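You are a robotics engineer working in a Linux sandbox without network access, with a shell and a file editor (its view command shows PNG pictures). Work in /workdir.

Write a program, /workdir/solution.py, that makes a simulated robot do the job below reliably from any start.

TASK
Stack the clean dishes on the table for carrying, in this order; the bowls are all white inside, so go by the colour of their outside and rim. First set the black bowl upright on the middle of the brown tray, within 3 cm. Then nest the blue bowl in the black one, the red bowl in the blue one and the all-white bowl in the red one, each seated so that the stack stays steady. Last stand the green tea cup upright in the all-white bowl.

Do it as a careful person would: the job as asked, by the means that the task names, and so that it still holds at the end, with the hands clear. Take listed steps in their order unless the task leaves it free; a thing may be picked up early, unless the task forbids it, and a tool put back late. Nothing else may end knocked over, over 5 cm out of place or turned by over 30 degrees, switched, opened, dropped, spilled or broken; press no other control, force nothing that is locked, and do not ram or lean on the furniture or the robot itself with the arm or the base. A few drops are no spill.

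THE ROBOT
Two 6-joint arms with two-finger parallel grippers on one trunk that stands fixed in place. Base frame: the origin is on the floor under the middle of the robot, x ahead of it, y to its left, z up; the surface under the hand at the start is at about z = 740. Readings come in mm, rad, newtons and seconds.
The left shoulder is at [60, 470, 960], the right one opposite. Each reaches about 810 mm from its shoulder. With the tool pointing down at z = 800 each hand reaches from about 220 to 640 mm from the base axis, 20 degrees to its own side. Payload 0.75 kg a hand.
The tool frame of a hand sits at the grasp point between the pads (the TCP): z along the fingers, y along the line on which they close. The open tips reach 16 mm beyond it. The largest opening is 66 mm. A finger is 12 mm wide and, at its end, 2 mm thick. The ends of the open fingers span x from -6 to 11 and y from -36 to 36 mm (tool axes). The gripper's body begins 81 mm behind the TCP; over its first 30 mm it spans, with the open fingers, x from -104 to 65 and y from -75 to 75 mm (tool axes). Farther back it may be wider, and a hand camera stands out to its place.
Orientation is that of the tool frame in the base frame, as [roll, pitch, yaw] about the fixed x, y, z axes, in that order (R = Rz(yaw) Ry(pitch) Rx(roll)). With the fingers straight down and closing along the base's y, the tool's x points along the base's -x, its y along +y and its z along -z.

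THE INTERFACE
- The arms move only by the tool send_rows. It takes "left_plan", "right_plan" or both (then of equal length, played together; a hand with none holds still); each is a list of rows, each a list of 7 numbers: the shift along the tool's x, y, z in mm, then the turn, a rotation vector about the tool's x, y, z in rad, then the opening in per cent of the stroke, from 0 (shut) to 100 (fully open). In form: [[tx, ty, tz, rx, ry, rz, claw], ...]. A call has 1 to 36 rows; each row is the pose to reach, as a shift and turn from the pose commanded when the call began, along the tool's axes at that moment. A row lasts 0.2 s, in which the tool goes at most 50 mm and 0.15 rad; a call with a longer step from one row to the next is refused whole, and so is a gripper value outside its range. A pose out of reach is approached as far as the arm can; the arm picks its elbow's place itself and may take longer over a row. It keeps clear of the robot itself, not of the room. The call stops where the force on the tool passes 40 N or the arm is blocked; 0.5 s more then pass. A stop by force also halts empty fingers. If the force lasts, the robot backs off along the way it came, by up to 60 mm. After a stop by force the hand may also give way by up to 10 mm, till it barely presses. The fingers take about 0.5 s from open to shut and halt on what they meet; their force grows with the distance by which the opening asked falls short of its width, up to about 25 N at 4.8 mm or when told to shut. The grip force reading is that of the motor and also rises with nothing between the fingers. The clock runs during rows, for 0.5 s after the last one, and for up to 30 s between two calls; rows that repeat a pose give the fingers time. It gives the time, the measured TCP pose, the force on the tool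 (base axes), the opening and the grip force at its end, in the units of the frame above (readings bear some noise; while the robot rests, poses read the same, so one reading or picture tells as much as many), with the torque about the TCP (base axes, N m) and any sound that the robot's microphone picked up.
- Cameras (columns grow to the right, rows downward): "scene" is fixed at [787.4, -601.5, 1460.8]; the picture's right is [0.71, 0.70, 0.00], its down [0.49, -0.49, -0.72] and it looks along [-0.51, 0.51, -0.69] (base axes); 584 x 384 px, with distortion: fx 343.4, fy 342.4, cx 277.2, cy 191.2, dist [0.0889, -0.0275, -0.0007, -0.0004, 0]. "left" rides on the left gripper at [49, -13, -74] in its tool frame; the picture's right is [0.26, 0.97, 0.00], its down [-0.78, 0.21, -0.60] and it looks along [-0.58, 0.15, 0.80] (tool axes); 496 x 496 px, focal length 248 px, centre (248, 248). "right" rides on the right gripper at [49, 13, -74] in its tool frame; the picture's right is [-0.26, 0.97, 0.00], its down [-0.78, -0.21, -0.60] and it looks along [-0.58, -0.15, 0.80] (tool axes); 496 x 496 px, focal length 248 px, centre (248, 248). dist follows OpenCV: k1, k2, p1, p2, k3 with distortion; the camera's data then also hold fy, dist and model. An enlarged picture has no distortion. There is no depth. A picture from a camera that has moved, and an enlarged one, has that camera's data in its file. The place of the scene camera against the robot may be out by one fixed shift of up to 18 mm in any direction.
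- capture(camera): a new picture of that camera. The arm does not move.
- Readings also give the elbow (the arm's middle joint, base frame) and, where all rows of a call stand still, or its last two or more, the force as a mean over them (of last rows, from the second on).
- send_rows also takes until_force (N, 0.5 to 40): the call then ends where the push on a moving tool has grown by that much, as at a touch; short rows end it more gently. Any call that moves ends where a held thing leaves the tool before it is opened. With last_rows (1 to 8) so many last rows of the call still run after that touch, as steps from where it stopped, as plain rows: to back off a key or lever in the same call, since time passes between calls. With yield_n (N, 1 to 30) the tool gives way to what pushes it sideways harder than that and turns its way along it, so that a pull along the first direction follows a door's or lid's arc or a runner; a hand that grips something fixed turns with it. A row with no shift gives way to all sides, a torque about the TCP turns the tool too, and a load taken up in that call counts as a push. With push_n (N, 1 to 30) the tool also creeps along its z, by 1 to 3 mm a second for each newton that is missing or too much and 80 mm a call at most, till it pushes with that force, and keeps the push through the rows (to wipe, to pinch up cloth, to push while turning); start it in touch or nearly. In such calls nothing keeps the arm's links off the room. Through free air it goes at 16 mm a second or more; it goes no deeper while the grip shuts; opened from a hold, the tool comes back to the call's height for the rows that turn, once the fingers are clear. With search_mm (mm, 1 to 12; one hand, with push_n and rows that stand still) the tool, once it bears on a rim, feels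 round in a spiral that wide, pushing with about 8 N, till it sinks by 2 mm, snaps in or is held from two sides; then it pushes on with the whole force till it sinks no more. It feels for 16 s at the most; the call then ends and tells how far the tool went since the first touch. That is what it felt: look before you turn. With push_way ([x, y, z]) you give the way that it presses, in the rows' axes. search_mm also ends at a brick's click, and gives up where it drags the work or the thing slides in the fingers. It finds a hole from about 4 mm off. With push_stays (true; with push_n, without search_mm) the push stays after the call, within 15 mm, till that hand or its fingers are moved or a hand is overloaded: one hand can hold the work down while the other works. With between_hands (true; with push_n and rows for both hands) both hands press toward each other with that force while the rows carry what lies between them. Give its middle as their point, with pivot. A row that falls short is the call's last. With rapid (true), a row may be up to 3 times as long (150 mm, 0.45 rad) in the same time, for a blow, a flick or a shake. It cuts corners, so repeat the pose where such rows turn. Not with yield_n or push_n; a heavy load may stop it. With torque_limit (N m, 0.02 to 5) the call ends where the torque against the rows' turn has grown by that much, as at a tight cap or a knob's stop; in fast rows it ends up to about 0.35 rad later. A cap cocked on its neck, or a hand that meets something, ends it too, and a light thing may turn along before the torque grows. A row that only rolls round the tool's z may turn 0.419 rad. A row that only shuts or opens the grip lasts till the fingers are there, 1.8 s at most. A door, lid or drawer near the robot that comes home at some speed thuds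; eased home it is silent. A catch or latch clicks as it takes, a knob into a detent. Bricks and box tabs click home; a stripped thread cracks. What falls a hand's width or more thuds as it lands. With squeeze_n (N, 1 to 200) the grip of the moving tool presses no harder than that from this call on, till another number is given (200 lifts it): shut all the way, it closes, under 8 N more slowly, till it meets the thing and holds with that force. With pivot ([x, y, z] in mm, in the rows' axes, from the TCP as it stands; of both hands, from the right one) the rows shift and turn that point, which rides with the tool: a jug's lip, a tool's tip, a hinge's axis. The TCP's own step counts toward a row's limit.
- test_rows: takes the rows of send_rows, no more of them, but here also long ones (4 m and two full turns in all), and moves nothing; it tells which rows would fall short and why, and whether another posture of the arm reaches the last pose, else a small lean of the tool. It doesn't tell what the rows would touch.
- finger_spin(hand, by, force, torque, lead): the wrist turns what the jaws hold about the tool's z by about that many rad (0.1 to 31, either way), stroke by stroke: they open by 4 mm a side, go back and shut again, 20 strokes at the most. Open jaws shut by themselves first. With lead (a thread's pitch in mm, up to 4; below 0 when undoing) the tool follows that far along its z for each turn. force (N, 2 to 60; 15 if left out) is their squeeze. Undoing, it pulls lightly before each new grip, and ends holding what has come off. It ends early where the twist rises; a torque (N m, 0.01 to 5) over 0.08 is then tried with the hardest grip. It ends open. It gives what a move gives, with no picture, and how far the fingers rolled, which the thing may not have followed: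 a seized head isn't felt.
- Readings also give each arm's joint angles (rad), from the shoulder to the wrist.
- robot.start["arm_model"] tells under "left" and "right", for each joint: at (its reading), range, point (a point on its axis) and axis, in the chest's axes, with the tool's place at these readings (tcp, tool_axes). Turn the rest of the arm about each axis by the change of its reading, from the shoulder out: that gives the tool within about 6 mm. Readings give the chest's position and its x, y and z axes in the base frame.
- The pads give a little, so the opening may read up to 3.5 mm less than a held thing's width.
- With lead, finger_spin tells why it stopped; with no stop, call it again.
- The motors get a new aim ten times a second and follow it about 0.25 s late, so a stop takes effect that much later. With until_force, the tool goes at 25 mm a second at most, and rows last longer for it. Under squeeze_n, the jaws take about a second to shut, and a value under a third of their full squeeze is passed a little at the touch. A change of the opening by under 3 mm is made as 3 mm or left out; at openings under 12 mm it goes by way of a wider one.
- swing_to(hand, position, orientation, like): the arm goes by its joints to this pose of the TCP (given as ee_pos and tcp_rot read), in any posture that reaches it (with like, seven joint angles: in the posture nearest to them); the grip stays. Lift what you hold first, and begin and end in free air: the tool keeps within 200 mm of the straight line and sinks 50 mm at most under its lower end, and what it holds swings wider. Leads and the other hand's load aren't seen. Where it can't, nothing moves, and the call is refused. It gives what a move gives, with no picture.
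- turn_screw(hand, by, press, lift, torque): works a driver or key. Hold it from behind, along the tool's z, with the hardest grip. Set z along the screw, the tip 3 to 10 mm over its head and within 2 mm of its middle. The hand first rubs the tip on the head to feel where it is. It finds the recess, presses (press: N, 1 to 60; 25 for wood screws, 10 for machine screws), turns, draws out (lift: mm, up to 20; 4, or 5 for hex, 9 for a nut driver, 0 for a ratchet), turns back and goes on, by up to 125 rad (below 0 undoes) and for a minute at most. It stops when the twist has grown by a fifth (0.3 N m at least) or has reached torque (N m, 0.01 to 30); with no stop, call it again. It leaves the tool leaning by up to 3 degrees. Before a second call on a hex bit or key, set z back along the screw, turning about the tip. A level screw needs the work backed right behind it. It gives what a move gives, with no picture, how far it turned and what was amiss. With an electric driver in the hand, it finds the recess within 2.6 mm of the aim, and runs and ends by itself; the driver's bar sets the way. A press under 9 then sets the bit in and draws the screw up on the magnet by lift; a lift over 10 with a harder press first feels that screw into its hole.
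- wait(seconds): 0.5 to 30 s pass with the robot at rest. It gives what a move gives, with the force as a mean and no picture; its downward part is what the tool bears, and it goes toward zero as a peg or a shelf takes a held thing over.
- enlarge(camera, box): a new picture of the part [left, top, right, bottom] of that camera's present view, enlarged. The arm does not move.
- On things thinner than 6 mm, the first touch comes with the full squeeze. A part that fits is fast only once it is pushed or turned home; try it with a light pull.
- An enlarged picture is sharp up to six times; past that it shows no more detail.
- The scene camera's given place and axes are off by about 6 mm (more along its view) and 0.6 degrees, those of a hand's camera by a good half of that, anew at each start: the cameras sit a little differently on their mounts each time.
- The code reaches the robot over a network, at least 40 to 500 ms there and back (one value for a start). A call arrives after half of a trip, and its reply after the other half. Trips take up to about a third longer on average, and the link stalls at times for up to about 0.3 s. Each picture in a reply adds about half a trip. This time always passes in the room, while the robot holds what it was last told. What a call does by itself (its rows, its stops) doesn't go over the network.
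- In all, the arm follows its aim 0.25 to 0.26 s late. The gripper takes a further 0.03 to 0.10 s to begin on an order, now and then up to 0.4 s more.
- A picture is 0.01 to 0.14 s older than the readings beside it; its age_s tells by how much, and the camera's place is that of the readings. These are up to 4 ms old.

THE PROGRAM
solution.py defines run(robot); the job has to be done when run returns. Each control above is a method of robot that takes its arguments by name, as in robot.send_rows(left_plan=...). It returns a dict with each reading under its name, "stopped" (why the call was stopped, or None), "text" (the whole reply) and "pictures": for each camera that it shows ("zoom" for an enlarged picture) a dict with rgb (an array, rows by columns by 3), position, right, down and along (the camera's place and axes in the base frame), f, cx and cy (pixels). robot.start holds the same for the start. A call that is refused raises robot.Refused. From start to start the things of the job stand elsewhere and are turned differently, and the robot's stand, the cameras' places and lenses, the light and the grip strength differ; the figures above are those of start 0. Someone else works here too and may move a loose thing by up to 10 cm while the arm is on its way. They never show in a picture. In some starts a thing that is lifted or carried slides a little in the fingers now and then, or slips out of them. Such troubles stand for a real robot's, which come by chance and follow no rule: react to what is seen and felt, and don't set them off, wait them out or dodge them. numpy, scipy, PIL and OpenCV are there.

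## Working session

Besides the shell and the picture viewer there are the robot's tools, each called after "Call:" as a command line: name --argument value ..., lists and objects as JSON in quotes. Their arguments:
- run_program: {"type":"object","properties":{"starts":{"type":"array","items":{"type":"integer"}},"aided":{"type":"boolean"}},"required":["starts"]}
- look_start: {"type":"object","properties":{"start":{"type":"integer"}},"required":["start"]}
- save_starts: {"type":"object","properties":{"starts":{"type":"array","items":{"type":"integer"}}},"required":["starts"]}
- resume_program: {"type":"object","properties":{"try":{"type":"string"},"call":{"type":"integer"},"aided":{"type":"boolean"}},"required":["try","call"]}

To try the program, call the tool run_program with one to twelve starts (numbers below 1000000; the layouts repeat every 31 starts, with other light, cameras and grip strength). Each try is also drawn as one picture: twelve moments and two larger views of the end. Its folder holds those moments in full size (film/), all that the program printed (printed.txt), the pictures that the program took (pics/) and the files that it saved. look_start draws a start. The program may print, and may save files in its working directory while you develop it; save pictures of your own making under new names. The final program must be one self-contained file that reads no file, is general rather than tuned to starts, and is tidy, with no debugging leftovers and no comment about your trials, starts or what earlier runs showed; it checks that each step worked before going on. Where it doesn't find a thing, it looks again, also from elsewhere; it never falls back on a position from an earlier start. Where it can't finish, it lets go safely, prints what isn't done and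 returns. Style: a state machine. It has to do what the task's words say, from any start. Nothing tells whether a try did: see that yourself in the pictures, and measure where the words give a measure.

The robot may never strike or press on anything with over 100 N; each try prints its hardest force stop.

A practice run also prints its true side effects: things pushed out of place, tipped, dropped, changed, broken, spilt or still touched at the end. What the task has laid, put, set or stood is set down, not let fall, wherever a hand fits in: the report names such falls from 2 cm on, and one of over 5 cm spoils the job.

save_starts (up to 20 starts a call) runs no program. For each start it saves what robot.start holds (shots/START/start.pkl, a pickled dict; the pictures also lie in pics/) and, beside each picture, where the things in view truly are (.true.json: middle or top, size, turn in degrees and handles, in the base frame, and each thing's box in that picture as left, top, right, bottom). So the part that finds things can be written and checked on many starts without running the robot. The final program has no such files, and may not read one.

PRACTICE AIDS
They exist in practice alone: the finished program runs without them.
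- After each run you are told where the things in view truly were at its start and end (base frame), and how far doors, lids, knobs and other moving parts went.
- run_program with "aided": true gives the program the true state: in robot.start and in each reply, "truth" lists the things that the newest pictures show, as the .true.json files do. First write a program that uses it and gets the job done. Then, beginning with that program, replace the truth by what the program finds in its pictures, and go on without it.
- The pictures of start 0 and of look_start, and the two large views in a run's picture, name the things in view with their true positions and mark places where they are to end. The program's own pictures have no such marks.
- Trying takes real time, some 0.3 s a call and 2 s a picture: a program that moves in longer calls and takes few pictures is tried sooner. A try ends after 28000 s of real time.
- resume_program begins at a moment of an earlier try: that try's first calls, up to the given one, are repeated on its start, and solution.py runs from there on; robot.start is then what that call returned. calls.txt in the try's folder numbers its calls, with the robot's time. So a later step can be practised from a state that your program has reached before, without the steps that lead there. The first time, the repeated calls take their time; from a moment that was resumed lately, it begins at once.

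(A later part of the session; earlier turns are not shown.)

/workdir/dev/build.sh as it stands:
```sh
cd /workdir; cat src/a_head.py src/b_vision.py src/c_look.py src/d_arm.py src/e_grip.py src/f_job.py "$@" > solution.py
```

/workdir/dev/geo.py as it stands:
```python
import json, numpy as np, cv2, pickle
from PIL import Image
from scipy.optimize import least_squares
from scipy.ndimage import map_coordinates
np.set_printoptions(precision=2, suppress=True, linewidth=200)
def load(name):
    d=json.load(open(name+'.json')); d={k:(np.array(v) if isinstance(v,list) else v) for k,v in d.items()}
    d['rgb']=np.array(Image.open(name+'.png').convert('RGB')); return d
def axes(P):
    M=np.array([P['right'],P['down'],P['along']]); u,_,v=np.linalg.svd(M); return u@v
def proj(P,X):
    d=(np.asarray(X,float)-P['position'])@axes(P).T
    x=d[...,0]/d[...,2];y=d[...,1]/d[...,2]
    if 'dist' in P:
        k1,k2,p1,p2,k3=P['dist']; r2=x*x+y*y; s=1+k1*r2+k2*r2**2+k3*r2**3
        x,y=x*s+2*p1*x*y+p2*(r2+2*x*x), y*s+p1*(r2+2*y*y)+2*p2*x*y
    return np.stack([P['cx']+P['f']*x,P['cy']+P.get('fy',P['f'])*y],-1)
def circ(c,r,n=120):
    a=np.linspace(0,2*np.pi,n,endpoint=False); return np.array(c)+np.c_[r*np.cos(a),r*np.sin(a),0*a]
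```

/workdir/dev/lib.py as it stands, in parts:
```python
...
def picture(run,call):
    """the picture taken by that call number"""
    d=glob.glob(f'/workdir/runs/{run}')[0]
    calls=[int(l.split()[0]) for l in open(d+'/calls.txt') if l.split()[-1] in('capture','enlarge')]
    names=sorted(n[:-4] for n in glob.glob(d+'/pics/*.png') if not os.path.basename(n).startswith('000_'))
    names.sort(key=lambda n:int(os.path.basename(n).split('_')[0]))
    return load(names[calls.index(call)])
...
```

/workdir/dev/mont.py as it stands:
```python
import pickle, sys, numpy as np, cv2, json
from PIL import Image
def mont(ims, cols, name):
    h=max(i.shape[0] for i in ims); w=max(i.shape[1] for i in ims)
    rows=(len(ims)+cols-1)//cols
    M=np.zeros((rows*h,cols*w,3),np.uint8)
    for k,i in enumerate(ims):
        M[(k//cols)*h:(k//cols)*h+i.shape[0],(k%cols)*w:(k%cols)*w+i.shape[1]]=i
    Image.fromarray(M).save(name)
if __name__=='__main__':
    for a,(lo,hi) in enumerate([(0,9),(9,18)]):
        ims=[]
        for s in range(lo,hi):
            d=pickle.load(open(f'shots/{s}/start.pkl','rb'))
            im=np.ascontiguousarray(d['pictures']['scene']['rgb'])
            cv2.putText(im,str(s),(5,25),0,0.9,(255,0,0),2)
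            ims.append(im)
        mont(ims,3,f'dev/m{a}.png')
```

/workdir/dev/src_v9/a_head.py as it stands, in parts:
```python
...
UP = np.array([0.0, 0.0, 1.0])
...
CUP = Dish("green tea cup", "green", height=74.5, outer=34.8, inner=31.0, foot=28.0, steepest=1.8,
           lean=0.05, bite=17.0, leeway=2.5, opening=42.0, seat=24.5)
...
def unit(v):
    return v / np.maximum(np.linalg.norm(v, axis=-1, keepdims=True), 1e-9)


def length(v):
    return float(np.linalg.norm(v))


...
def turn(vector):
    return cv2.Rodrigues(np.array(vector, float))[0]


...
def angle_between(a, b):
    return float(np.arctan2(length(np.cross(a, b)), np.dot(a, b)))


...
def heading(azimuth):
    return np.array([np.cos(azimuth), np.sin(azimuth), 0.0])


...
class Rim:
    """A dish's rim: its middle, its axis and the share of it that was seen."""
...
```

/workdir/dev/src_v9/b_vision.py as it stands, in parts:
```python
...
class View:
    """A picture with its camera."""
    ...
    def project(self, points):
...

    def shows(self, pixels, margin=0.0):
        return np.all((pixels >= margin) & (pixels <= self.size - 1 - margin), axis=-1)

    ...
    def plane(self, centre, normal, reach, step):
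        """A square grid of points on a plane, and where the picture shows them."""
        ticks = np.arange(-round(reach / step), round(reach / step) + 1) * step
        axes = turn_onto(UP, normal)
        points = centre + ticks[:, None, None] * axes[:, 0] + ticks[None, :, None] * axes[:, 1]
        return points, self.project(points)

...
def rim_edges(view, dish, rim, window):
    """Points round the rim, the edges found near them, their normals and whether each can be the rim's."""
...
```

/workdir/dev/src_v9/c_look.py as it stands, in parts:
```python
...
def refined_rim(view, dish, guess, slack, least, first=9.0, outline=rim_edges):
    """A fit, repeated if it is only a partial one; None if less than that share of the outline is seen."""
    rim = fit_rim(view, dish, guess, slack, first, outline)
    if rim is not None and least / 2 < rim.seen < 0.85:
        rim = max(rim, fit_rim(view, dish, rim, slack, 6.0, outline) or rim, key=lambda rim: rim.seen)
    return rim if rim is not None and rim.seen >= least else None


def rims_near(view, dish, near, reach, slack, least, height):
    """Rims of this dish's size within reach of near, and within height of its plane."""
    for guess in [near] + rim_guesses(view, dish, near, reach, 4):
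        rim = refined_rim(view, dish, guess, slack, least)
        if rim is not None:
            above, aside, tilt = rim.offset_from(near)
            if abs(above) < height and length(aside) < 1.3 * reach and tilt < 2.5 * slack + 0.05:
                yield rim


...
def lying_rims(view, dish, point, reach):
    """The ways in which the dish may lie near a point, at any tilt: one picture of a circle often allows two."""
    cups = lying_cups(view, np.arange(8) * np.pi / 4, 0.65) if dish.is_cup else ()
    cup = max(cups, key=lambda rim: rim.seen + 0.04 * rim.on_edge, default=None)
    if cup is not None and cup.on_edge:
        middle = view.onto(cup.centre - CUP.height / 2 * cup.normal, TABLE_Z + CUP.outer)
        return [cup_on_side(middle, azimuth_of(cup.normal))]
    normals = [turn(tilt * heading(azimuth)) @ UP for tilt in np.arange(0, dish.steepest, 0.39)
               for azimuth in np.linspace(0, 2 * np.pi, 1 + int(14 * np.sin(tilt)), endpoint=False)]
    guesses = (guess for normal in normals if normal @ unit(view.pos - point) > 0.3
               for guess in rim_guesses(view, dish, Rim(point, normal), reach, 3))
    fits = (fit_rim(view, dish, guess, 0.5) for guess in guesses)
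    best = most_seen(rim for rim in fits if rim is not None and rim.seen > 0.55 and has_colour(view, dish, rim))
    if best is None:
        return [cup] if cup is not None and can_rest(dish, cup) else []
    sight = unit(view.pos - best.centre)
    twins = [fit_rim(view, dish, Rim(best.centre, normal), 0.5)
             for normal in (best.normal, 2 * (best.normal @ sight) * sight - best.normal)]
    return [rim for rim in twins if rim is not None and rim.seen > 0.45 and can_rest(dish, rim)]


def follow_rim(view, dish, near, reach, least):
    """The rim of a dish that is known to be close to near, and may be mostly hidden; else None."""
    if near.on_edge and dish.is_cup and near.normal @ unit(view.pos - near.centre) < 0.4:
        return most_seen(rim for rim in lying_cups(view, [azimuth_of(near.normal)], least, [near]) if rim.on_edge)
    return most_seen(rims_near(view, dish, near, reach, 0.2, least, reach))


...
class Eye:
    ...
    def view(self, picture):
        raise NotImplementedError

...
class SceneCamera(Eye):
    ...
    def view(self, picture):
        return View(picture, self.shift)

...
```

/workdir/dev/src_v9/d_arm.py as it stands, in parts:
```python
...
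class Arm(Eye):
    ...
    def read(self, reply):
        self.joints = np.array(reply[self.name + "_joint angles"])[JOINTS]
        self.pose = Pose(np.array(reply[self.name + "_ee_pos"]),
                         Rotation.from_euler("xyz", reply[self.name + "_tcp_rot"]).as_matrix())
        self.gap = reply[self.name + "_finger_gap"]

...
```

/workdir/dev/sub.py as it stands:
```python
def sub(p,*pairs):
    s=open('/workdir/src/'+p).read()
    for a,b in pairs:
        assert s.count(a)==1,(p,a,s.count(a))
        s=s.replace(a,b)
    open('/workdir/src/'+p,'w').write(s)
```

Call:
run_program --starts '[51,52,53,54,55,56,57,58,59,60,61,83]' --aided true

```text
start 51: the program ran to its end; ended at 274 s after 204 calls; force stops 0; side effects: none; picture: runs/046_start51/film.png
truly, at the start (base frame, mm): rice bowl middle [319.0, 333.0, 771.0], turned 92.0 degrees; guest room tray middle [371.0, 85.0, 750.0], turned -86.0 degrees; rice bowl middle [284.0, -173.0, 771.0], turned -152.0 degrees; rice bowl middle [559.0, 333.0, 771.0], turned 147.0 degrees; rice bowl middle [518.0, -189.0, 771.0], turned 92.0 degrees; tea cup middle [572.0, 95.0, 778.0], turned -88.0 degrees
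truly, at the end (base frame, mm): rice bowl middle [364.0, 79.0, 775.0], turned -28.0 degrees; guest room tray middle [371.0, 85.0, 750.0], turned -86.0 degrees; rice bowl middle [364.0, 79.0, 788.0], turned 152.0 degrees; rice bowl middle [364.0, 79.0, 801.0], turned 44.0 degrees; rice bowl middle [364.0, 79.0, 815.0], turned 152.0 degrees; tea cup middle [365.0, 78.0, 833.0], turned -139.0 degrees
Done: the four bowls are nested on the tray and the cup stands in the top one.

start 52: the program ran to its end; ended at 302 s after 207 calls; force stops 0; side effects: none; picture: runs/046_start52/film.png
truly, at the start (base frame, mm): rice bowl middle [363.0, 301.0, 771.0], turned 176.0 degrees; guest room tray middle [407.0, 0.0, 750.0], turned -90.0 degrees; rice bowl middle [362.0, -282.0, 771.0], turned 177.0 degrees; rice bowl middle [530.0, 253.0, 771.0], turned -22.0 degrees; rice bowl middle [520.0, -274.0, 771.0], turned -160.0 degrees; tea cup middle [570.0, 0.0, 778.0], turned 167.0 degrees
truly, at the end (base frame, mm): rice bowl middle [412.0, 0.0, 775.0], turned 96.0 degrees; guest room tray middle [407.0, 0.0, 750.0], turned -90.0 degrees; rice bowl middle [412.0, 0.0, 795.0], turned -109.0 degrees; rice bowl middle [412.0, 0.0, 808.0], turned -73.0 degrees; rice bowl middle [412.0, 0.0, 822.0], turned -73.0 degrees; tea cup middle [412.0, 0.0, 840.0], turned -135.0 degrees
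setback @172 green: the green tea cup is farther off than it seemed
Done: the four bowls are nested on the tray and the cup stands in the top one.

start 53: the program ran to its end; ended at 334 s after 235 calls; force stops 0; side effects: none; picture: runs/046_start53/film.png
truly, at the start (base frame, mm): rice bowl middle [344.0, 250.0, 771.0], turned -163.0 degrees; guest room tray middle [350.0, -11.0, 750.0], turned -90.0 degrees; rice bowl middle [343.0, -313.0, 771.0], turned 11.0 degrees; rice bowl middle [548.0, 145.0, 771.0], turned 93.0 degrees; rice bowl middle [540.0, -209.0, 771.0], turned -11.0 degrees; tea cup middle [574.0, -52.0, 778.0], turned 142.0 degrees; drink can middle [670.0, 150.0, 801.0], turned -60.0 degrees
truly, at the end (base frame, mm): rice bowl middle [355.0, -12.0, 775.0], turned 105.0 degrees; guest room tray middle [350.0, -11.0, 750.0], turned -90.0 degrees; rice bowl middle [355.0, -12.0, 796.0], turned 126.0 degrees; rice bowl middle [355.0, -12.0, 818.0], turned 31.0 degrees; rice bowl middle [355.0, -12.0, 838.0], turned 42.0 degrees; tea cup middle [353.0, -11.0, 856.0], turned -133.0 degrees
setback @102 red: a move was stopped (stopped in row 6 (left hand): the held thing left the tool; the commanded pose is now the measured one)
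setback @192 green: the fingers don't get round the green tea cup's rim
Done: the four bowls are nested on the tray and the cup stands in the top one.

start 54: the program ran to its end; ended at 378 s after 230 calls; force stops 0; side effects: none; picture: runs/046_start54/film.png
truly, at the start (base frame, mm): rice bowl middle [275.0, 306.0, 771.0], turned 161.0 degrees; guest room tray middle [299.0, 50.0, 750.0], turned -90.0 degrees; rice bowl middle [296.0, -211.0, 771.0], turned 177.0 degrees; rice bowl middle [516.0, 299.0, 771.0], turned 113.0 degrees; rice bowl middle [506.0, -180.0, 771.0], turned 172.0 degrees; tea cup middle [623.0, 64.0, 778.0], turned -75.0 degrees
truly, at the end (base frame, mm): rice bowl middle [303.0, 47.0, 775.0], turned 27.0 degrees; guest room tray middle [300.0, 49.0, 750.0], turned -90.0 degrees; rice bowl middle [303.0, 47.0, 794.0], turned 128.0 degrees; rice bowl middle [303.0, 47.0, 807.0], turned 20.0 degrees; rice bowl middle [303.0, 47.0, 820.0], turned 164.0 degrees; tea cup middle [303.0, 45.0, 838.0], turned -152.0 degrees
setback @39 black: the black bowl is off the tray's middle
Done: the four bowls are nested on the tray and the cup stands in the top one.

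start 55: the program ran to its end; ended at 276 s after 200 calls; force stops 0; side effects: none; picture: runs/046_start55/film.png
truly, at the start (base frame, mm): rice bowl middle [301.0, 361.0, 771.0], turned 49.0 degrees; guest room tray middle [344.0, 72.0, 750.0], turned -180.0 degrees; rice bowl middle [336.0, -128.0, 771.0], turned 96.0 degrees; rice bowl middle [540.0, 371.0, 771.0], turned 79.0 degrees; rice bowl middle [595.0, -109.0, 771.0], turned 68.0 degrees; tea cup middle [584.0, 154.0, 778.0], turned 131.0 degrees; drink can middle [720.0, 300.0, 801.0], turned -60.0 degrees
truly, at the end (base frame, mm): rice bowl middle [344.0, 62.0, 775.0], turned -72.0 degrees; guest room tray middle [345.0, 71.0, 750.0], turned -180.0 degrees; rice bowl middle [344.0, 62.0, 796.0], turned 157.0 degrees; rice bowl middle [344.0, 62.0, 816.0], turned -33.0 degrees; rice bowl middle [344.0, 62.0, 838.0], turned 94.0 degrees; tea cup middle [344.0, 61.0, 856.0], turned 79.0 degrees
Done: the four bowls are nested on the tray and the cup stands in the top one.

start 56: the program ran to its end; ended at 298 s after 203 calls; force stops 0; side effects: none; picture: runs/046_start56/film.png
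truly, at the start (base frame, mm): rice bowl middle [313.0, 231.0, 771.0], turned 78.0 degrees; guest room tray middle [295.0, -40.0, 750.0], turned 88.0 degrees; rice bowl middle [284.0, -338.0, 771.0], turned -60.0 degrees; rice bowl middle [530.0, 189.0, 771.0], turned -116.0 degrees; rice bowl middle [499.0, -210.0, 771.0], turned 81.0 degrees; tea cup middle [654.0, -105.0, 778.0], turned 114.0 degrees; drink can middle [670.0, 150.0, 801.0], turned -60.0 degrees
truly, at the end (base frame, mm): rice bowl middle [306.0, -40.0, 775.0], turned -44.0 degrees; guest room tray middle [295.0, -40.0, 750.0], turned 88.0 degrees; rice bowl middle [306.0, -40.0, 788.0], turned 64.0 degrees; rice bowl middle [306.0, -40.0, 801.0], turned 172.0 degrees; rice bowl middle [306.0, -39.0, 822.0], turned 146.0 degrees; tea cup middle [306.0, -38.0, 840.0], turned -159.0 degrees
Done: the four bowls are nested on the tray and the cup stands in the top one.

start 57: the program ran to its end; ended at 372 s after 221 calls; force stops 0; side effects: none; picture: runs/046_start57/film.png
truly, at the start (base frame, mm): rice bowl middle [324.0, 100.0, 771.0], turned 0.0 degrees; guest room tray middle [317.0, -141.0, 750.0], turned -90.0 degrees; rice bowl middle [303.0, -431.0, 771.0], turned 159.0 degrees; rice bowl middle [601.0, 108.0, 771.0], turned 0.0 degrees; rice bowl middle [565.0, -446.0, 771.0], turned 92.0 degrees; tea cup middle [673.0, -186.0, 778.0], turned 117.0 degrees; drink can middle [720.0, 0.0, 801.0], turned -60.0 degrees
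truly, at the end (base frame, mm): rice bowl middle [321.0, -142.0, 775.0], turned -76.0 degrees; guest room tray middle [317.0, -141.0, 750.0], turned -90.0 degrees; rice bowl middle [321.0, -142.0, 796.0], turned -93.0 degrees; rice bowl middle [321.0, -142.0, 818.0], turned -41.0 degrees; rice bowl middle [321.0, -142.0, 832.0], turned 175.0 degrees; tea cup middle [320.0, -141.0, 850.0], turned -161.0 degrees
setback @62 blue: the fingers don't get round the blue bowl's rim
Done: the four bowls are nested on the tray and the cup stands in the top one.

start 58: the program ran to its end; ended at 311 s after 230 calls; force stops 0; side effects: none; picture: runs/046_start58/film.png
truly, at the start (base frame, mm): rice bowl middle [324.0, 195.0, 771.0], turned -76.0 degrees; guest room tray middle [320.0, -52.0, 750.0], turned -98.0 degrees; rice bowl middle [334.0, -368.0, 771.0], turned 6.0 degrees; rice bowl middle [521.0, 103.0, 771.0], turned 97.0 degrees; rice bowl middle [519.0, -319.0, 771.0], turned 161.0 degrees; tea cup middle [560.0, -147.0, 778.0], turned 12.0 degrees; drink can middle [720.0, 100.0, 801.0], turned -60.0 degrees
truly, at the end (base frame, mm): rice bowl middle [326.0, -49.0, 775.0], turned 175.0 degrees; guest room tray middle [320.0, -52.0, 750.0], turned -98.0 degrees; rice bowl middle [326.0, -49.0, 788.0], turned 139.0 degrees; rice bowl middle [326.0, -49.0, 801.0], turned 31.0 degrees; rice bowl middle [326.0, -49.0, 815.0], turned -113.0 degrees; tea cup middle [326.0, -48.0, 833.0], turned 37.0 degrees
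setback @111 red: a move was stopped (stopped in row 8 (left hand): the held thing left the tool; the commanded pose is now the measured one)
Done: the four bowls are nested on the tray and the cup stands in the top one.

start 59: the program ran to its end; ended at 343 s after 203 calls; force stops 0; side effects: none; picture: runs/046_start59/film.png
truly, at the start (base frame, mm): rice bowl middle [310.0, 406.0, 771.0], turned -56.0 degrees; guest room tray middle [374.0, 150.0, 750.0], turned 11.0 degrees; rice bowl middle [380.0, -151.0, 771.0], turned 6.0 degrees; rice bowl middle [540.0, 444.0, 771.0], turned -68.0 degrees; rice bowl middle [600.0, -74.0, 771.0], turned -75.0 degrees; tea cup middle [675.0, 224.0, 778.0], turned 38.0 degrees
truly, at the end (base frame, mm): rice bowl middle [373.0, 150.0, 775.0], turned -6.0 degrees; guest room tray middle [374.0, 150.0, 750.0], turned 11.0 degrees; rice bowl middle [373.0, 150.0, 788.0], turned -6.0 degrees; rice bowl middle [373.0, 150.0, 810.0], turned -60.0 degrees; rice bowl middle [373.0, 150.0, 832.0], turned -75.0 degrees; tea cup middle [373.0, 150.0, 850.0], turned -46.0 degrees
Done: the four bowls are nested on the tray and the cup stands in the top one.

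start 60: the program ran to its end; ended at 298 s after 201 calls; force stops 0; side effects: none; picture: runs/046_start60/film.png
truly, at the start (base frame, mm): rice bowl middle [256.0, 313.0, 771.0], turned 3.0 degrees; guest room tray middle [393.0, 32.0, 750.0], turned -18.0 degrees; rice bowl middle [256.0, -203.0, 771.0], turned -23.0 degrees; rice bowl middle [486.0, 322.0, 771.0], turned -40.0 degrees; rice bowl middle [541.0, -243.0, 771.0], turned 7.0 degrees; tea cup middle [639.0, 117.0, 778.0], turned -164.0 degrees; drink can middle [670.0, 250.0, 801.0], turned -60.0 degrees
truly, at the end (base frame, mm): rice bowl middle [395.0, 29.0, 775.0], turned 107.0 degrees; guest room tray middle [393.0, 32.0, 750.0], turned -18.0 degrees; rice bowl middle [395.0, 29.0, 788.0], turned -73.0 degrees; rice bowl middle [395.0, 29.0, 806.0], turned -138.0 degrees; rice bowl middle [395.0, 29.0, 820.0], turned 78.0 degrees; tea cup middle [395.0, 28.0, 838.0], turned 117.0 degrees
Done: the four bowls are nested on the tray and the cup stands in the top one.

start 61: the program ran to its end; ended at 325 s after 206 calls; force stops 0; side effects: none; picture: runs/046_start61/film.png
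truly, at the start (base frame, mm): rice bowl middle [280.0, 196.0, 771.0], turned 108.0 degrees; guest room tray middle [327.0, -45.0, 750.0], turned -90.0 degrees; rice bowl middle [311.0, -328.0, 771.0], turned -157.0 degrees; rice bowl middle [497.0, 185.0, 771.0], turned -172.0 degrees; rice bowl middle [618.0, -324.0, 771.0], turned 171.0 degrees; tea cup middle [616.0, -82.0, 778.0], turned -167.0 degrees
truly, at the end (base frame, mm): rice bowl middle [328.0, -40.0, 775.0], turned 159.0 degrees; guest room tray middle [327.0, -45.0, 750.0], turned -90.0 degrees; rice bowl middle [328.0, -40.0, 795.0], turned -32.0 degrees; rice bowl middle [328.0, -40.0, 816.0], turned 137.0 degrees; rice bowl middle [328.0, -40.0, 836.0], turned -141.0 degrees; tea cup middle [326.0, -39.0, 854.0], turned -85.0 degrees
Done: the four bowls are nested on the tray and the cup stands in the top one.

start 83: the program ran to its end; ended at 436 s after 243 calls; force stops 0; side effects: none; picture: runs/046_start83/film.png
truly, at the start (base frame, mm): rice bowl middle [363.0, 301.0, 771.0], turned 176.0 degrees; guest room tray middle [407.0, 0.0, 750.0], turned -90.0 degrees; rice bowl middle [362.0, -282.0, 771.0], turned 177.0 degrees; rice bowl middle [530.0, 253.0, 771.0], turned -22.0 degrees; rice bowl middle [520.0, -274.0, 771.0], turned -160.0 degrees; tea cup middle [570.0, 0.0, 778.0], turned 167.0 degrees
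truly, at the end (base frame, mm): rice bowl middle [412.0, 1.0, 775.0], turned 90.0 degrees; guest room tray middle [407.0, 0.0, 750.0], turned -90.0 degrees; rice bowl middle [412.0, 1.0, 796.0], turned -110.0 degrees; rice bowl middle [412.0, 1.0, 810.0], turned -74.0 degrees; rice bowl middle [412.0, 1.0, 823.0], turned -110.0 degrees; tea cup middle [412.0, 0.0, 841.0], turned -69.0 degrees
setback @178 green: the green tea cup has swung in the fingers
Done: the four bowls are nested on the tray and the cup stands in the top one.
```

```bash
cd /workdir && grep -B22 -A42 "SETBACK" runs/046_start83/trace.txt | cut -c1-190 | grep -v NONE; echo; grep -B14 -A10 "SETBACK" runs/046_start54/trace.txt | cut -c1-190 | grep -v "held_rim black NONE"; cat dev/mishap2.py
```

```text
   #164 stack_fault white [433.   7. 853.] d[ 0.  0. -1.] n1.0 s0.72  TRUE [411   1 823]t1y-109 [412   1 810]t1y-73
CHOOSE #164 t272
    green left az 49/79 f-1 p-0.75 c11.5 tray [429.   6. 760.] cans [] shift [0.  0.  0.8]
WATCH #164 t272
   #167 find_stack white [421.  15. 870.] d[ 1.  1. -2.] n4.4 s0.92  TRUE [411   1 823]t1y-109 [412   1 810]t1y-73
REACH #167 t281
   #169 reach green [568.  -5. 812.] d[-23.  -9.  -2.] n1.7 s1.00  TRUE [570   0 778]t0y167
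RECONSIDER #169 t287
STRADDLE #169 t287
   #171 straddle green [566.  -7. 813.] d[-1. -0.  1.] n1.4 s0.80 togo [ 1.5 -3.6 41.1] TRUE [570   0 778]t0y167
   #173 straddle green [565.  -7. 813.] d[-1.  0.  0.] n1.6 s0.62 togo [-0.3 -0.6  0.4] TRUE [570   0 778]t0y167
PINCH #173 t294
   F [-18.1  13.6   3.6] gap 5.5 z 814.0
LIFT #174 t297
   #176 held_rim green [562.  -1. 834.] d[-2.  6.  3.] n3.4 s0.39  TRUE [568  -1 798]t5y165
CARRY #176 t299
   #178 held_rim green [413.  22. 963.] d[-1.  2.  2.] n3.8 s0.31  TRUE [422  26 922]t1y-165 [411   1 823]t1y-109
   #178 held_rim green [412.  22. 956.] d[-12.   5.  -7.] n33.0 s0.48  TRUE [422  26 922]t1y-165 [411   1 823]t1y-109
   SETBACK the green tea cup has swung in the fingers
LAY_ASIDE #178 t307
CARRY #179 t312
   #181 held_rim green [445. 244. 961.] d[5. 2. 1.] n2.8 s0.38  TRUE [455 269 933]t34y-90
AIM #181 t318
LOWER #181 t318
SET_DOWN #183 t325
   F [-0.3 -1.7 -1.6] gap 5.2 z 809.2
RELEASE #191 t336
SURVEY #195 t352
   #205 stack_fault white [433.   7. 854.] d[ 0.  0. -1.] n1.3 s0.72  TRUE [411   1 823]t1y-109 [412   1 810]t1y-73
SEARCH #205 t352
   #207 lying green at [438. 230. 800.] ['[416. 205. 775.] n[-72. -69.   5.] s0.00'] 0.9s TRUE [420 225 771]t87y-54
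CHOOSE #207 t352
    green left az 113/154 f-1 p0.60 c5.9 tray [429.   6. 760.] cans [] shift [0.  0.  0.8]
WATCH #207 t352
   #210 find_stack white [420.  15. 870.] d[ 1.  1. -2.] n4.5 s0.93  TRUE [411   1 823]t1y-109 [412   1 810]t1y-73
REACH #210 t368
   #213 reach green [398. 189. 777.] d[-19. -16.   2.] n88.1 s0.96  TRUE [420 225 771]t87y-54
RECONSIDER #213 t378
STRADDLE #213 t378
   #215 straddle green [395. 188. 776.] d[-2. -1. -1.] n85.7 s0.64 togo [ 0.9  0.  32.9] TRUE [420 225 771]t87y-54
   #217 straddle green [395. 189. 776.] d[-0.  1. -0.] n84.3 s0.45 togo [-1.6  1.8 -0.6] TRUE [420 225 771]t87y-54
PINCH #217 t384
   F [-0.9  1.4  5.2] gap 5.9 z 793.3
LIFT #218 t387
   #220 held_rim green [395. 188. 848.] d[-0. -3.  3.] n79.1 s0.45  TRUE [421 223 838]t81y-69
CARRY #220 t390
   #222 held_rim green [424.  21. 969.] d[-1. -2. -2.] n4.3 s0.66  TRUE [429  21 937]t6y-70 [411   1 823]t1y-109
AIM #222 t398
   #224 carried_rim green [429.  34. 993.] d[12. 19.  9.] n7.2 s0.83  TRUE [429  21 936]t6y-70 [411   1 823]t1y-109
LOWER #224 t398
   #226 carried_rim green [418.  15. 922.] d[ 0.  4. -1.] n6.3 s0.83  TRUE [412   3 867]t2y-69 [411   1 823]t1y-109
   #228 carried_rim green [419.  15. 907.] d[1. 0. 0.] n4.6 s0.82  TRUE [411   2 852]t1y-69 [411   1 823]t1y-109
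SET_DOWN #228 t406
   #234 carried_rim green [420.  14. 897.] d[-0. -0.  0.] n4.3 s0.78  TRUE [412   0 841]t0y-69 [412   1 823]t1y-110
   F [ 5.5 -4.8 -1.1] gap 5.5 z 872.0
RELEASE #234 t414
CHECK #238 t429
   #239 check green [420.  14. 896.] d[ 1. -0.  1.] n4.7 s0.92 above 1.0 aside [ 1.6 -0.1] tilt 0.5 F [  3.  -11.7   2.5] TRUE [412   0 841]t1y-69 [412   1 823]t1y-110
SURVEY #239 t429
   #243 stack_fault green [431.   4. 876.] d[-2. -3. -5.] n1.4 s0.97  TRUE [412   0 841]t1y-69 [412   1 823]t1y-110
REPORT #243 t433

   #15 straddle black [280. 317. 805.] d[1. 1. 0.] n3.7 s0.71 togo [-0.4  0.  -0.9] TRUE [275 306 771]t0y161
PINCH #15 t28
   F [-0.1  0.   5.5] gap 3.8 z 804.6
LIFT #16 t31
   #18 held_rim black [272. 310. 831.] d[-6. -8.  4.] n3.7 s0.48  TRUE [268 307 793]t3y169
CARRY #18 t32
   #21 held_rim black [310.  65. 843.] d[ 4. -5. -5.] n2.4 s0.67  TRUE [303  53 821]t2y26
AIM #21 t43
   #26 carried_rim black [327.  79. 869.] d[ 9. 24. 26.] n1.3 s0.49  TRUE [303  52 821]t2y26
LOWER #26 t43
   #28 carried_rim black NONE  TRUE [303  63 810]t1y26
   #30 carried_rim black [321.  71. 832.] d[ 5. 23. 15.] n1.2 s0.60  TRUE [305  63 796]t1y26
SET_DOWN #30 t52
   #39 carried_rim black [323.  66. 812.] d[ 6. 21.  7.] n2.7 s0.60  TRUE [307  58 776]t3y26
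   SETBACK the black bowl is off the tray's middle
   F [ 4.2 -5.4 -3.5] gap 3.8 z 800.4
LOWER #39 t64
   #41 carried_rim black [317.  54. 838.] d[4. 6. 5.] n0.2 s0.57  TRUE [300  48 803]t0y26
   #43 carried_rim black [317.  59. 824.] d[ 2. 11.  6.] n0.1 s0.58  TRUE [300  51 787]t0y26
SET_DOWN #43 t70
   #50 carried_rim black [319.  54. 810.] d[2. 7. 5.] n1.5 s0.59  TRUE [302  49 775]t1y27
   F [-0.5  1.2 -2.4] gap 3.8 z 801.0
RELEASE #50 t80
SURVEY #54 t93
   #56 find_dishes red [528. 299. 801.] d[ -1. -15. -15.] n0.5 s0.96  TRUE [516 299 771]t0y113

def HOOK(job,log):
    """practice: let one dish (by start) fall near the end of its carry or halfway"""
    rng=np.random.default_rng(); aim=job.aim; carry=job.carry; done=set()
    victims={ORDER[i] for i in rng.choice(5,2,replace=False,p=[.1,.2,.2,.2,.3])}
    glide=Arm.glide
    def c2():
        if job.dish in victims and job.dish not in done:
            done.add(job.dish); share=rng.uniform(.3,1.0)
            def g(a,poses,opening=None,free=True):
                Arm.glide=glide; n=max(int(len(poses)*share),1); send=a.send
                def s2(commands,opening):
                    a.send=send
                    P=[a.forward(a.command)[0]]+[a.forward(c)[0] for c in commands]
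                    if len(commands)>34: send(commands[:-20],opening); commands=commands[-20:]; P=P[-21:]
                    st=P[0].inverse(); rows=[[*(st@p).pos,*turn_vector((st@p).rot),0] for p in P[1:]]
                    for r in rows[-5:]: r[6]=22
                    try: rep=a.robot.send_rows(**{a.name+'_plan':np.round(rows,5).tolist()})
                    except job.robot.Refused: send(commands,opening); a.set_fingers(15)
                    else: a.read(rep); a.command=np.array(commands[-1]) if not rep['stopped'] else a.slack_command()
                a.send=s2; glide(a,poses[:n],free=False); a.set_fingers(0)
                log('   MISHAP',job.dish.colour,share,job.in_hand().centre); print('MISHAP',job.dish.colour,round(share,2))
                raise Stopped('practice mishap')
            Arm.glide=g
        return carry()
    job.carry=c2
```

```bash
cd /workdir/dev && grep -n "#17[68] " ../runs/046_start83/trace.txt | cut -c1-150; cat > t65.py <<'E'
from lib import *
ims=[]
for call,p in ((176,[562,-1,834]),(178,[413,22,963]),(181,[445,244,961])):
    v=View(picture('046_start83',call)); p=np.array(p,float)
    F=[]
    for ax in np.arange(6)*np.pi/3:
      for t in (0,.35,.6):
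        f=follow_rim(v,CUP,Rim(p,turn(t*heading(ax))@UP),20,.22)
        if f and not any(angle_between(f.normal,g.normal)<.03 and length(f.centre-g.centre)<2 for g in F): F.append(f)
    F.sort(key=lambda f:-f.seen); print(call,v.pos,[(f.centre.round(),f.normal,round(f.seen,2)) for f in F[:6]])
    for f in (F[0],min(F,key=lambda f:f.tilt)):
        im=np.ascontiguousarray(np.clip(v.rgb,0,255).astype(np.uint8)); pts,ed,no,good=rim_edges(v,CUP,f,3.)
        for q,g in zip(v.project(pts),good): cv2.circle(im,tuple(q.round().astype(int).tolist()),1,(0,0,255) if g else (255,0,0),-1)
        ims.append(im)
mont(ims[::2]+ims[1::2],3,'m.png')
E
python t65.py
```

```text
168:   #176 held_rim green [562.  -1. 834.] d[-2.  6.  3.] n3.4 s0.39  TRUE [568  -1 798]t5y165
169:CARRY #176 t299
170:   #178 held_rim green [413.  22. 963.] d[-1.  2.  2.] n3.8 s0.31  TRUE [422  26 922]t1y-165 [411   1 823]t1y-109
171:   #178 held_rim green NONE  TRUE [422  26 922]t1y-165 [411   1 823]t1y-109
172:   #178 held_rim green NONE  TRUE [422  26 922]t1y-165 [411   1 823]t1y-109
173:   #178 held_rim green NONE  TRUE [422  26 922]t1y-165 [411   1 823]t1y-109
174:   #178 held_rim green NONE  TRUE [422  26 922]t1y-165 [411   1 823]t1y-109
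175:   #178 held_rim green [412.  22. 956.] d[-12.   5.  -7.] n33.0 s0.48  TRUE [422  26 922]t1y-165 [411   1 823]t1y-109
177:LAY_ASIDE #178 t307
176 [512.7  65.  853.7] [(array([557.,   4., 828.]), array([ 0.36, -0.41,  0.84]), 0.57), (array([560.,  -1., 833.]), array([0.03, 0.05, 1.  ]), 0.41), (array([559.,   3., 835.]), array([0.02, 0.04, 1.  ]), 0.4), (array([558.,   3., 834.]), array([0.06, 0.02, 1.  ]), 0.4), (array([559.,   1., 833.]), array([0.05, 0.04, 1.  ]), 0.39)]
178 [336.6  51.2 979.9] [(array([406.,  23., 963.]), array([-0.06, -0.03,  1.  ]), 0.31)]
181 [385.2 180.5 936.4] [(array([440., 236., 956.]), array([ 0.03, -0.03,  1.  ]), 0.4), (array([453., 259., 960.]), array([ 0.02, -0.09,  1.  ]), 0.39), (array([442., 238., 957.]), array([ 0.04, -0.02,  1.  ]), 0.38), (array([441., 236., 964.]), array([-0.37, -0.44,  0.82]), 0.3)]
```

View /workdir/dev/m.png

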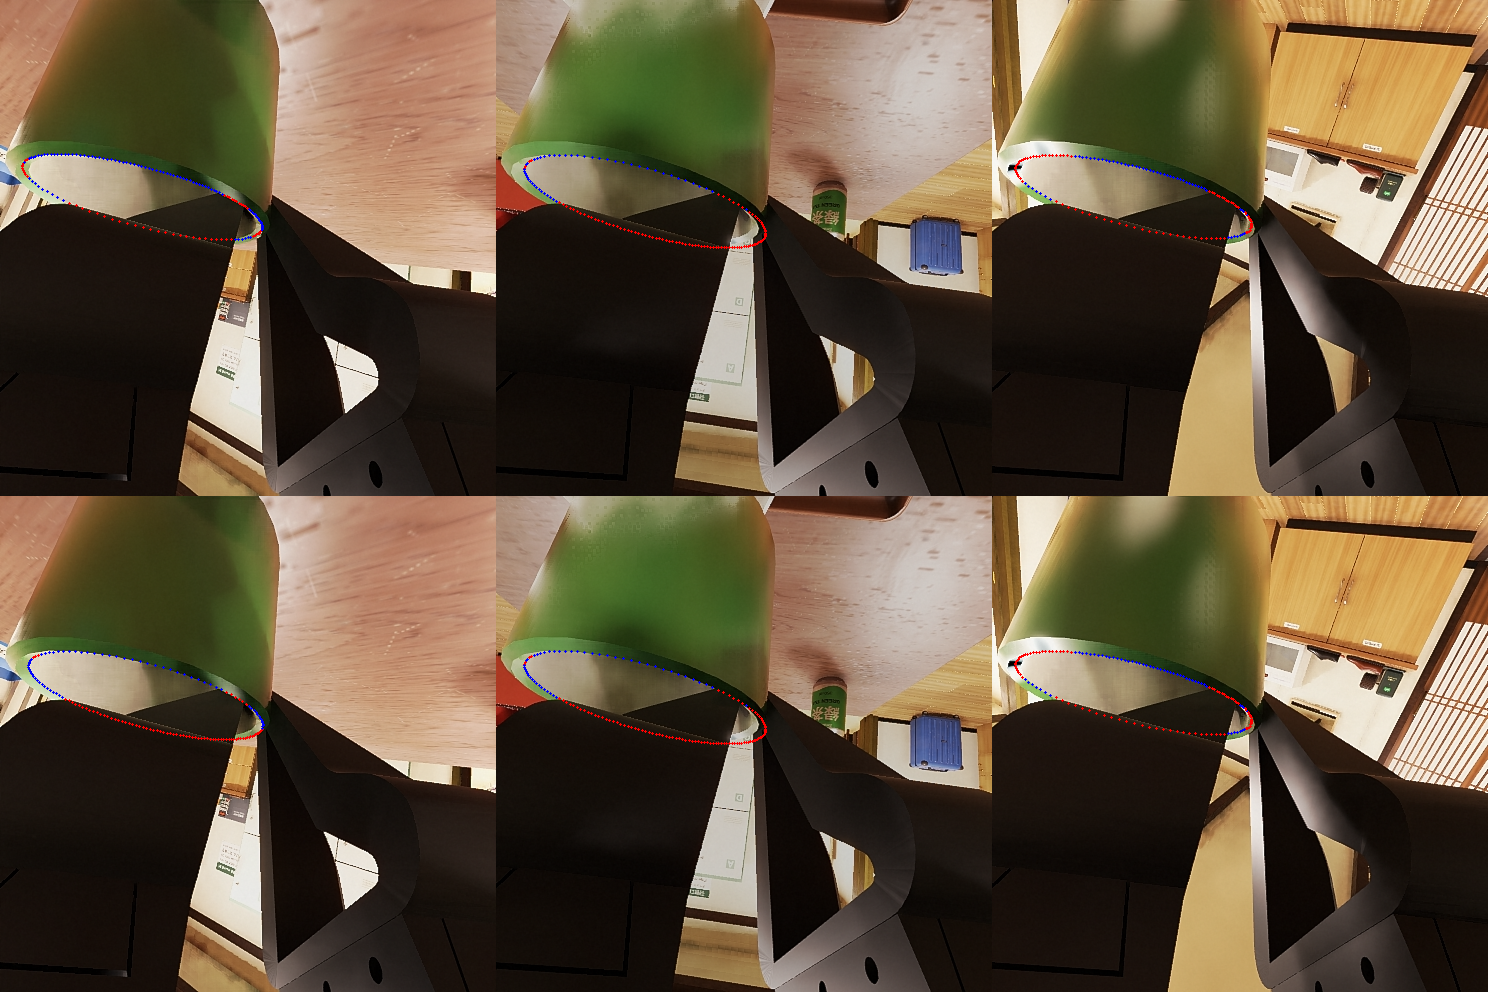

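```bash
cd /workdir && python - <<'E'
exec(open('dev/sub.py').read())
sub('c_look.py',
('''    """Rims of this dish's size within reach of near, and within height of its plane."""''','''    """Rims of this dish's size that face the camera, within reach of near and within height of its plane."""'''),
('''        rim = refined_rim(view, dish, guess, slack, least)
        if rim is not None:
''','''        rim = refined_rim(view, dish, guess, slack, least)
        if rim is not None and view.faces(rim) > 0.03:
'''),
("near.normal @ unit(view.pos - near.centre) < 0.4","view.faces(near) < 0.4"),
('''    guesses = (guess for normal in normals if normal @ unit(view.pos - point) > 0.3
''','''    guesses = (guess for normal in normals if view.faces(Rim(point, normal)) > 0.3
'''))
sub('b_vision.py',
('''    def shows(self, pixels, margin=0.0):''','''    def faces(self, rim):
        """How squarely it looks into that rim: 1 along its axis, 0 from the side, and less from behind."""
        return rim.normal @ unit(self.pos - rim.centre)

    def shows(self, pixels, margin=0.0):'''))
E
cd dev && python t65.py && cd .. && sh dev/build.sh dev/trace.py dev/mishap2.py
```

```text
176 [512.7  65.  853.7] [(array([560.,  -1., 833.]), array([0.03, 0.05, 1.  ]), 0.41), (array([559.,   3., 835.]), array([0.02, 0.04, 1.  ]), 0.4), (array([558.,   3., 834.]), array([0.06, 0.02, 1.  ]), 0.4), (array([559.,   1., 833.]), array([0.05, 0.04, 1.  ]), 0.39)]
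178 [336.6  51.2 979.9] [(array([406.,  23., 963.]), array([-0.06, -0.03,  1.  ]), 0.31)]
181 [385.2 180.5 936.4] [(array([441., 236., 964.]), array([-0.37, -0.44,  0.82]), 0.3)]
```

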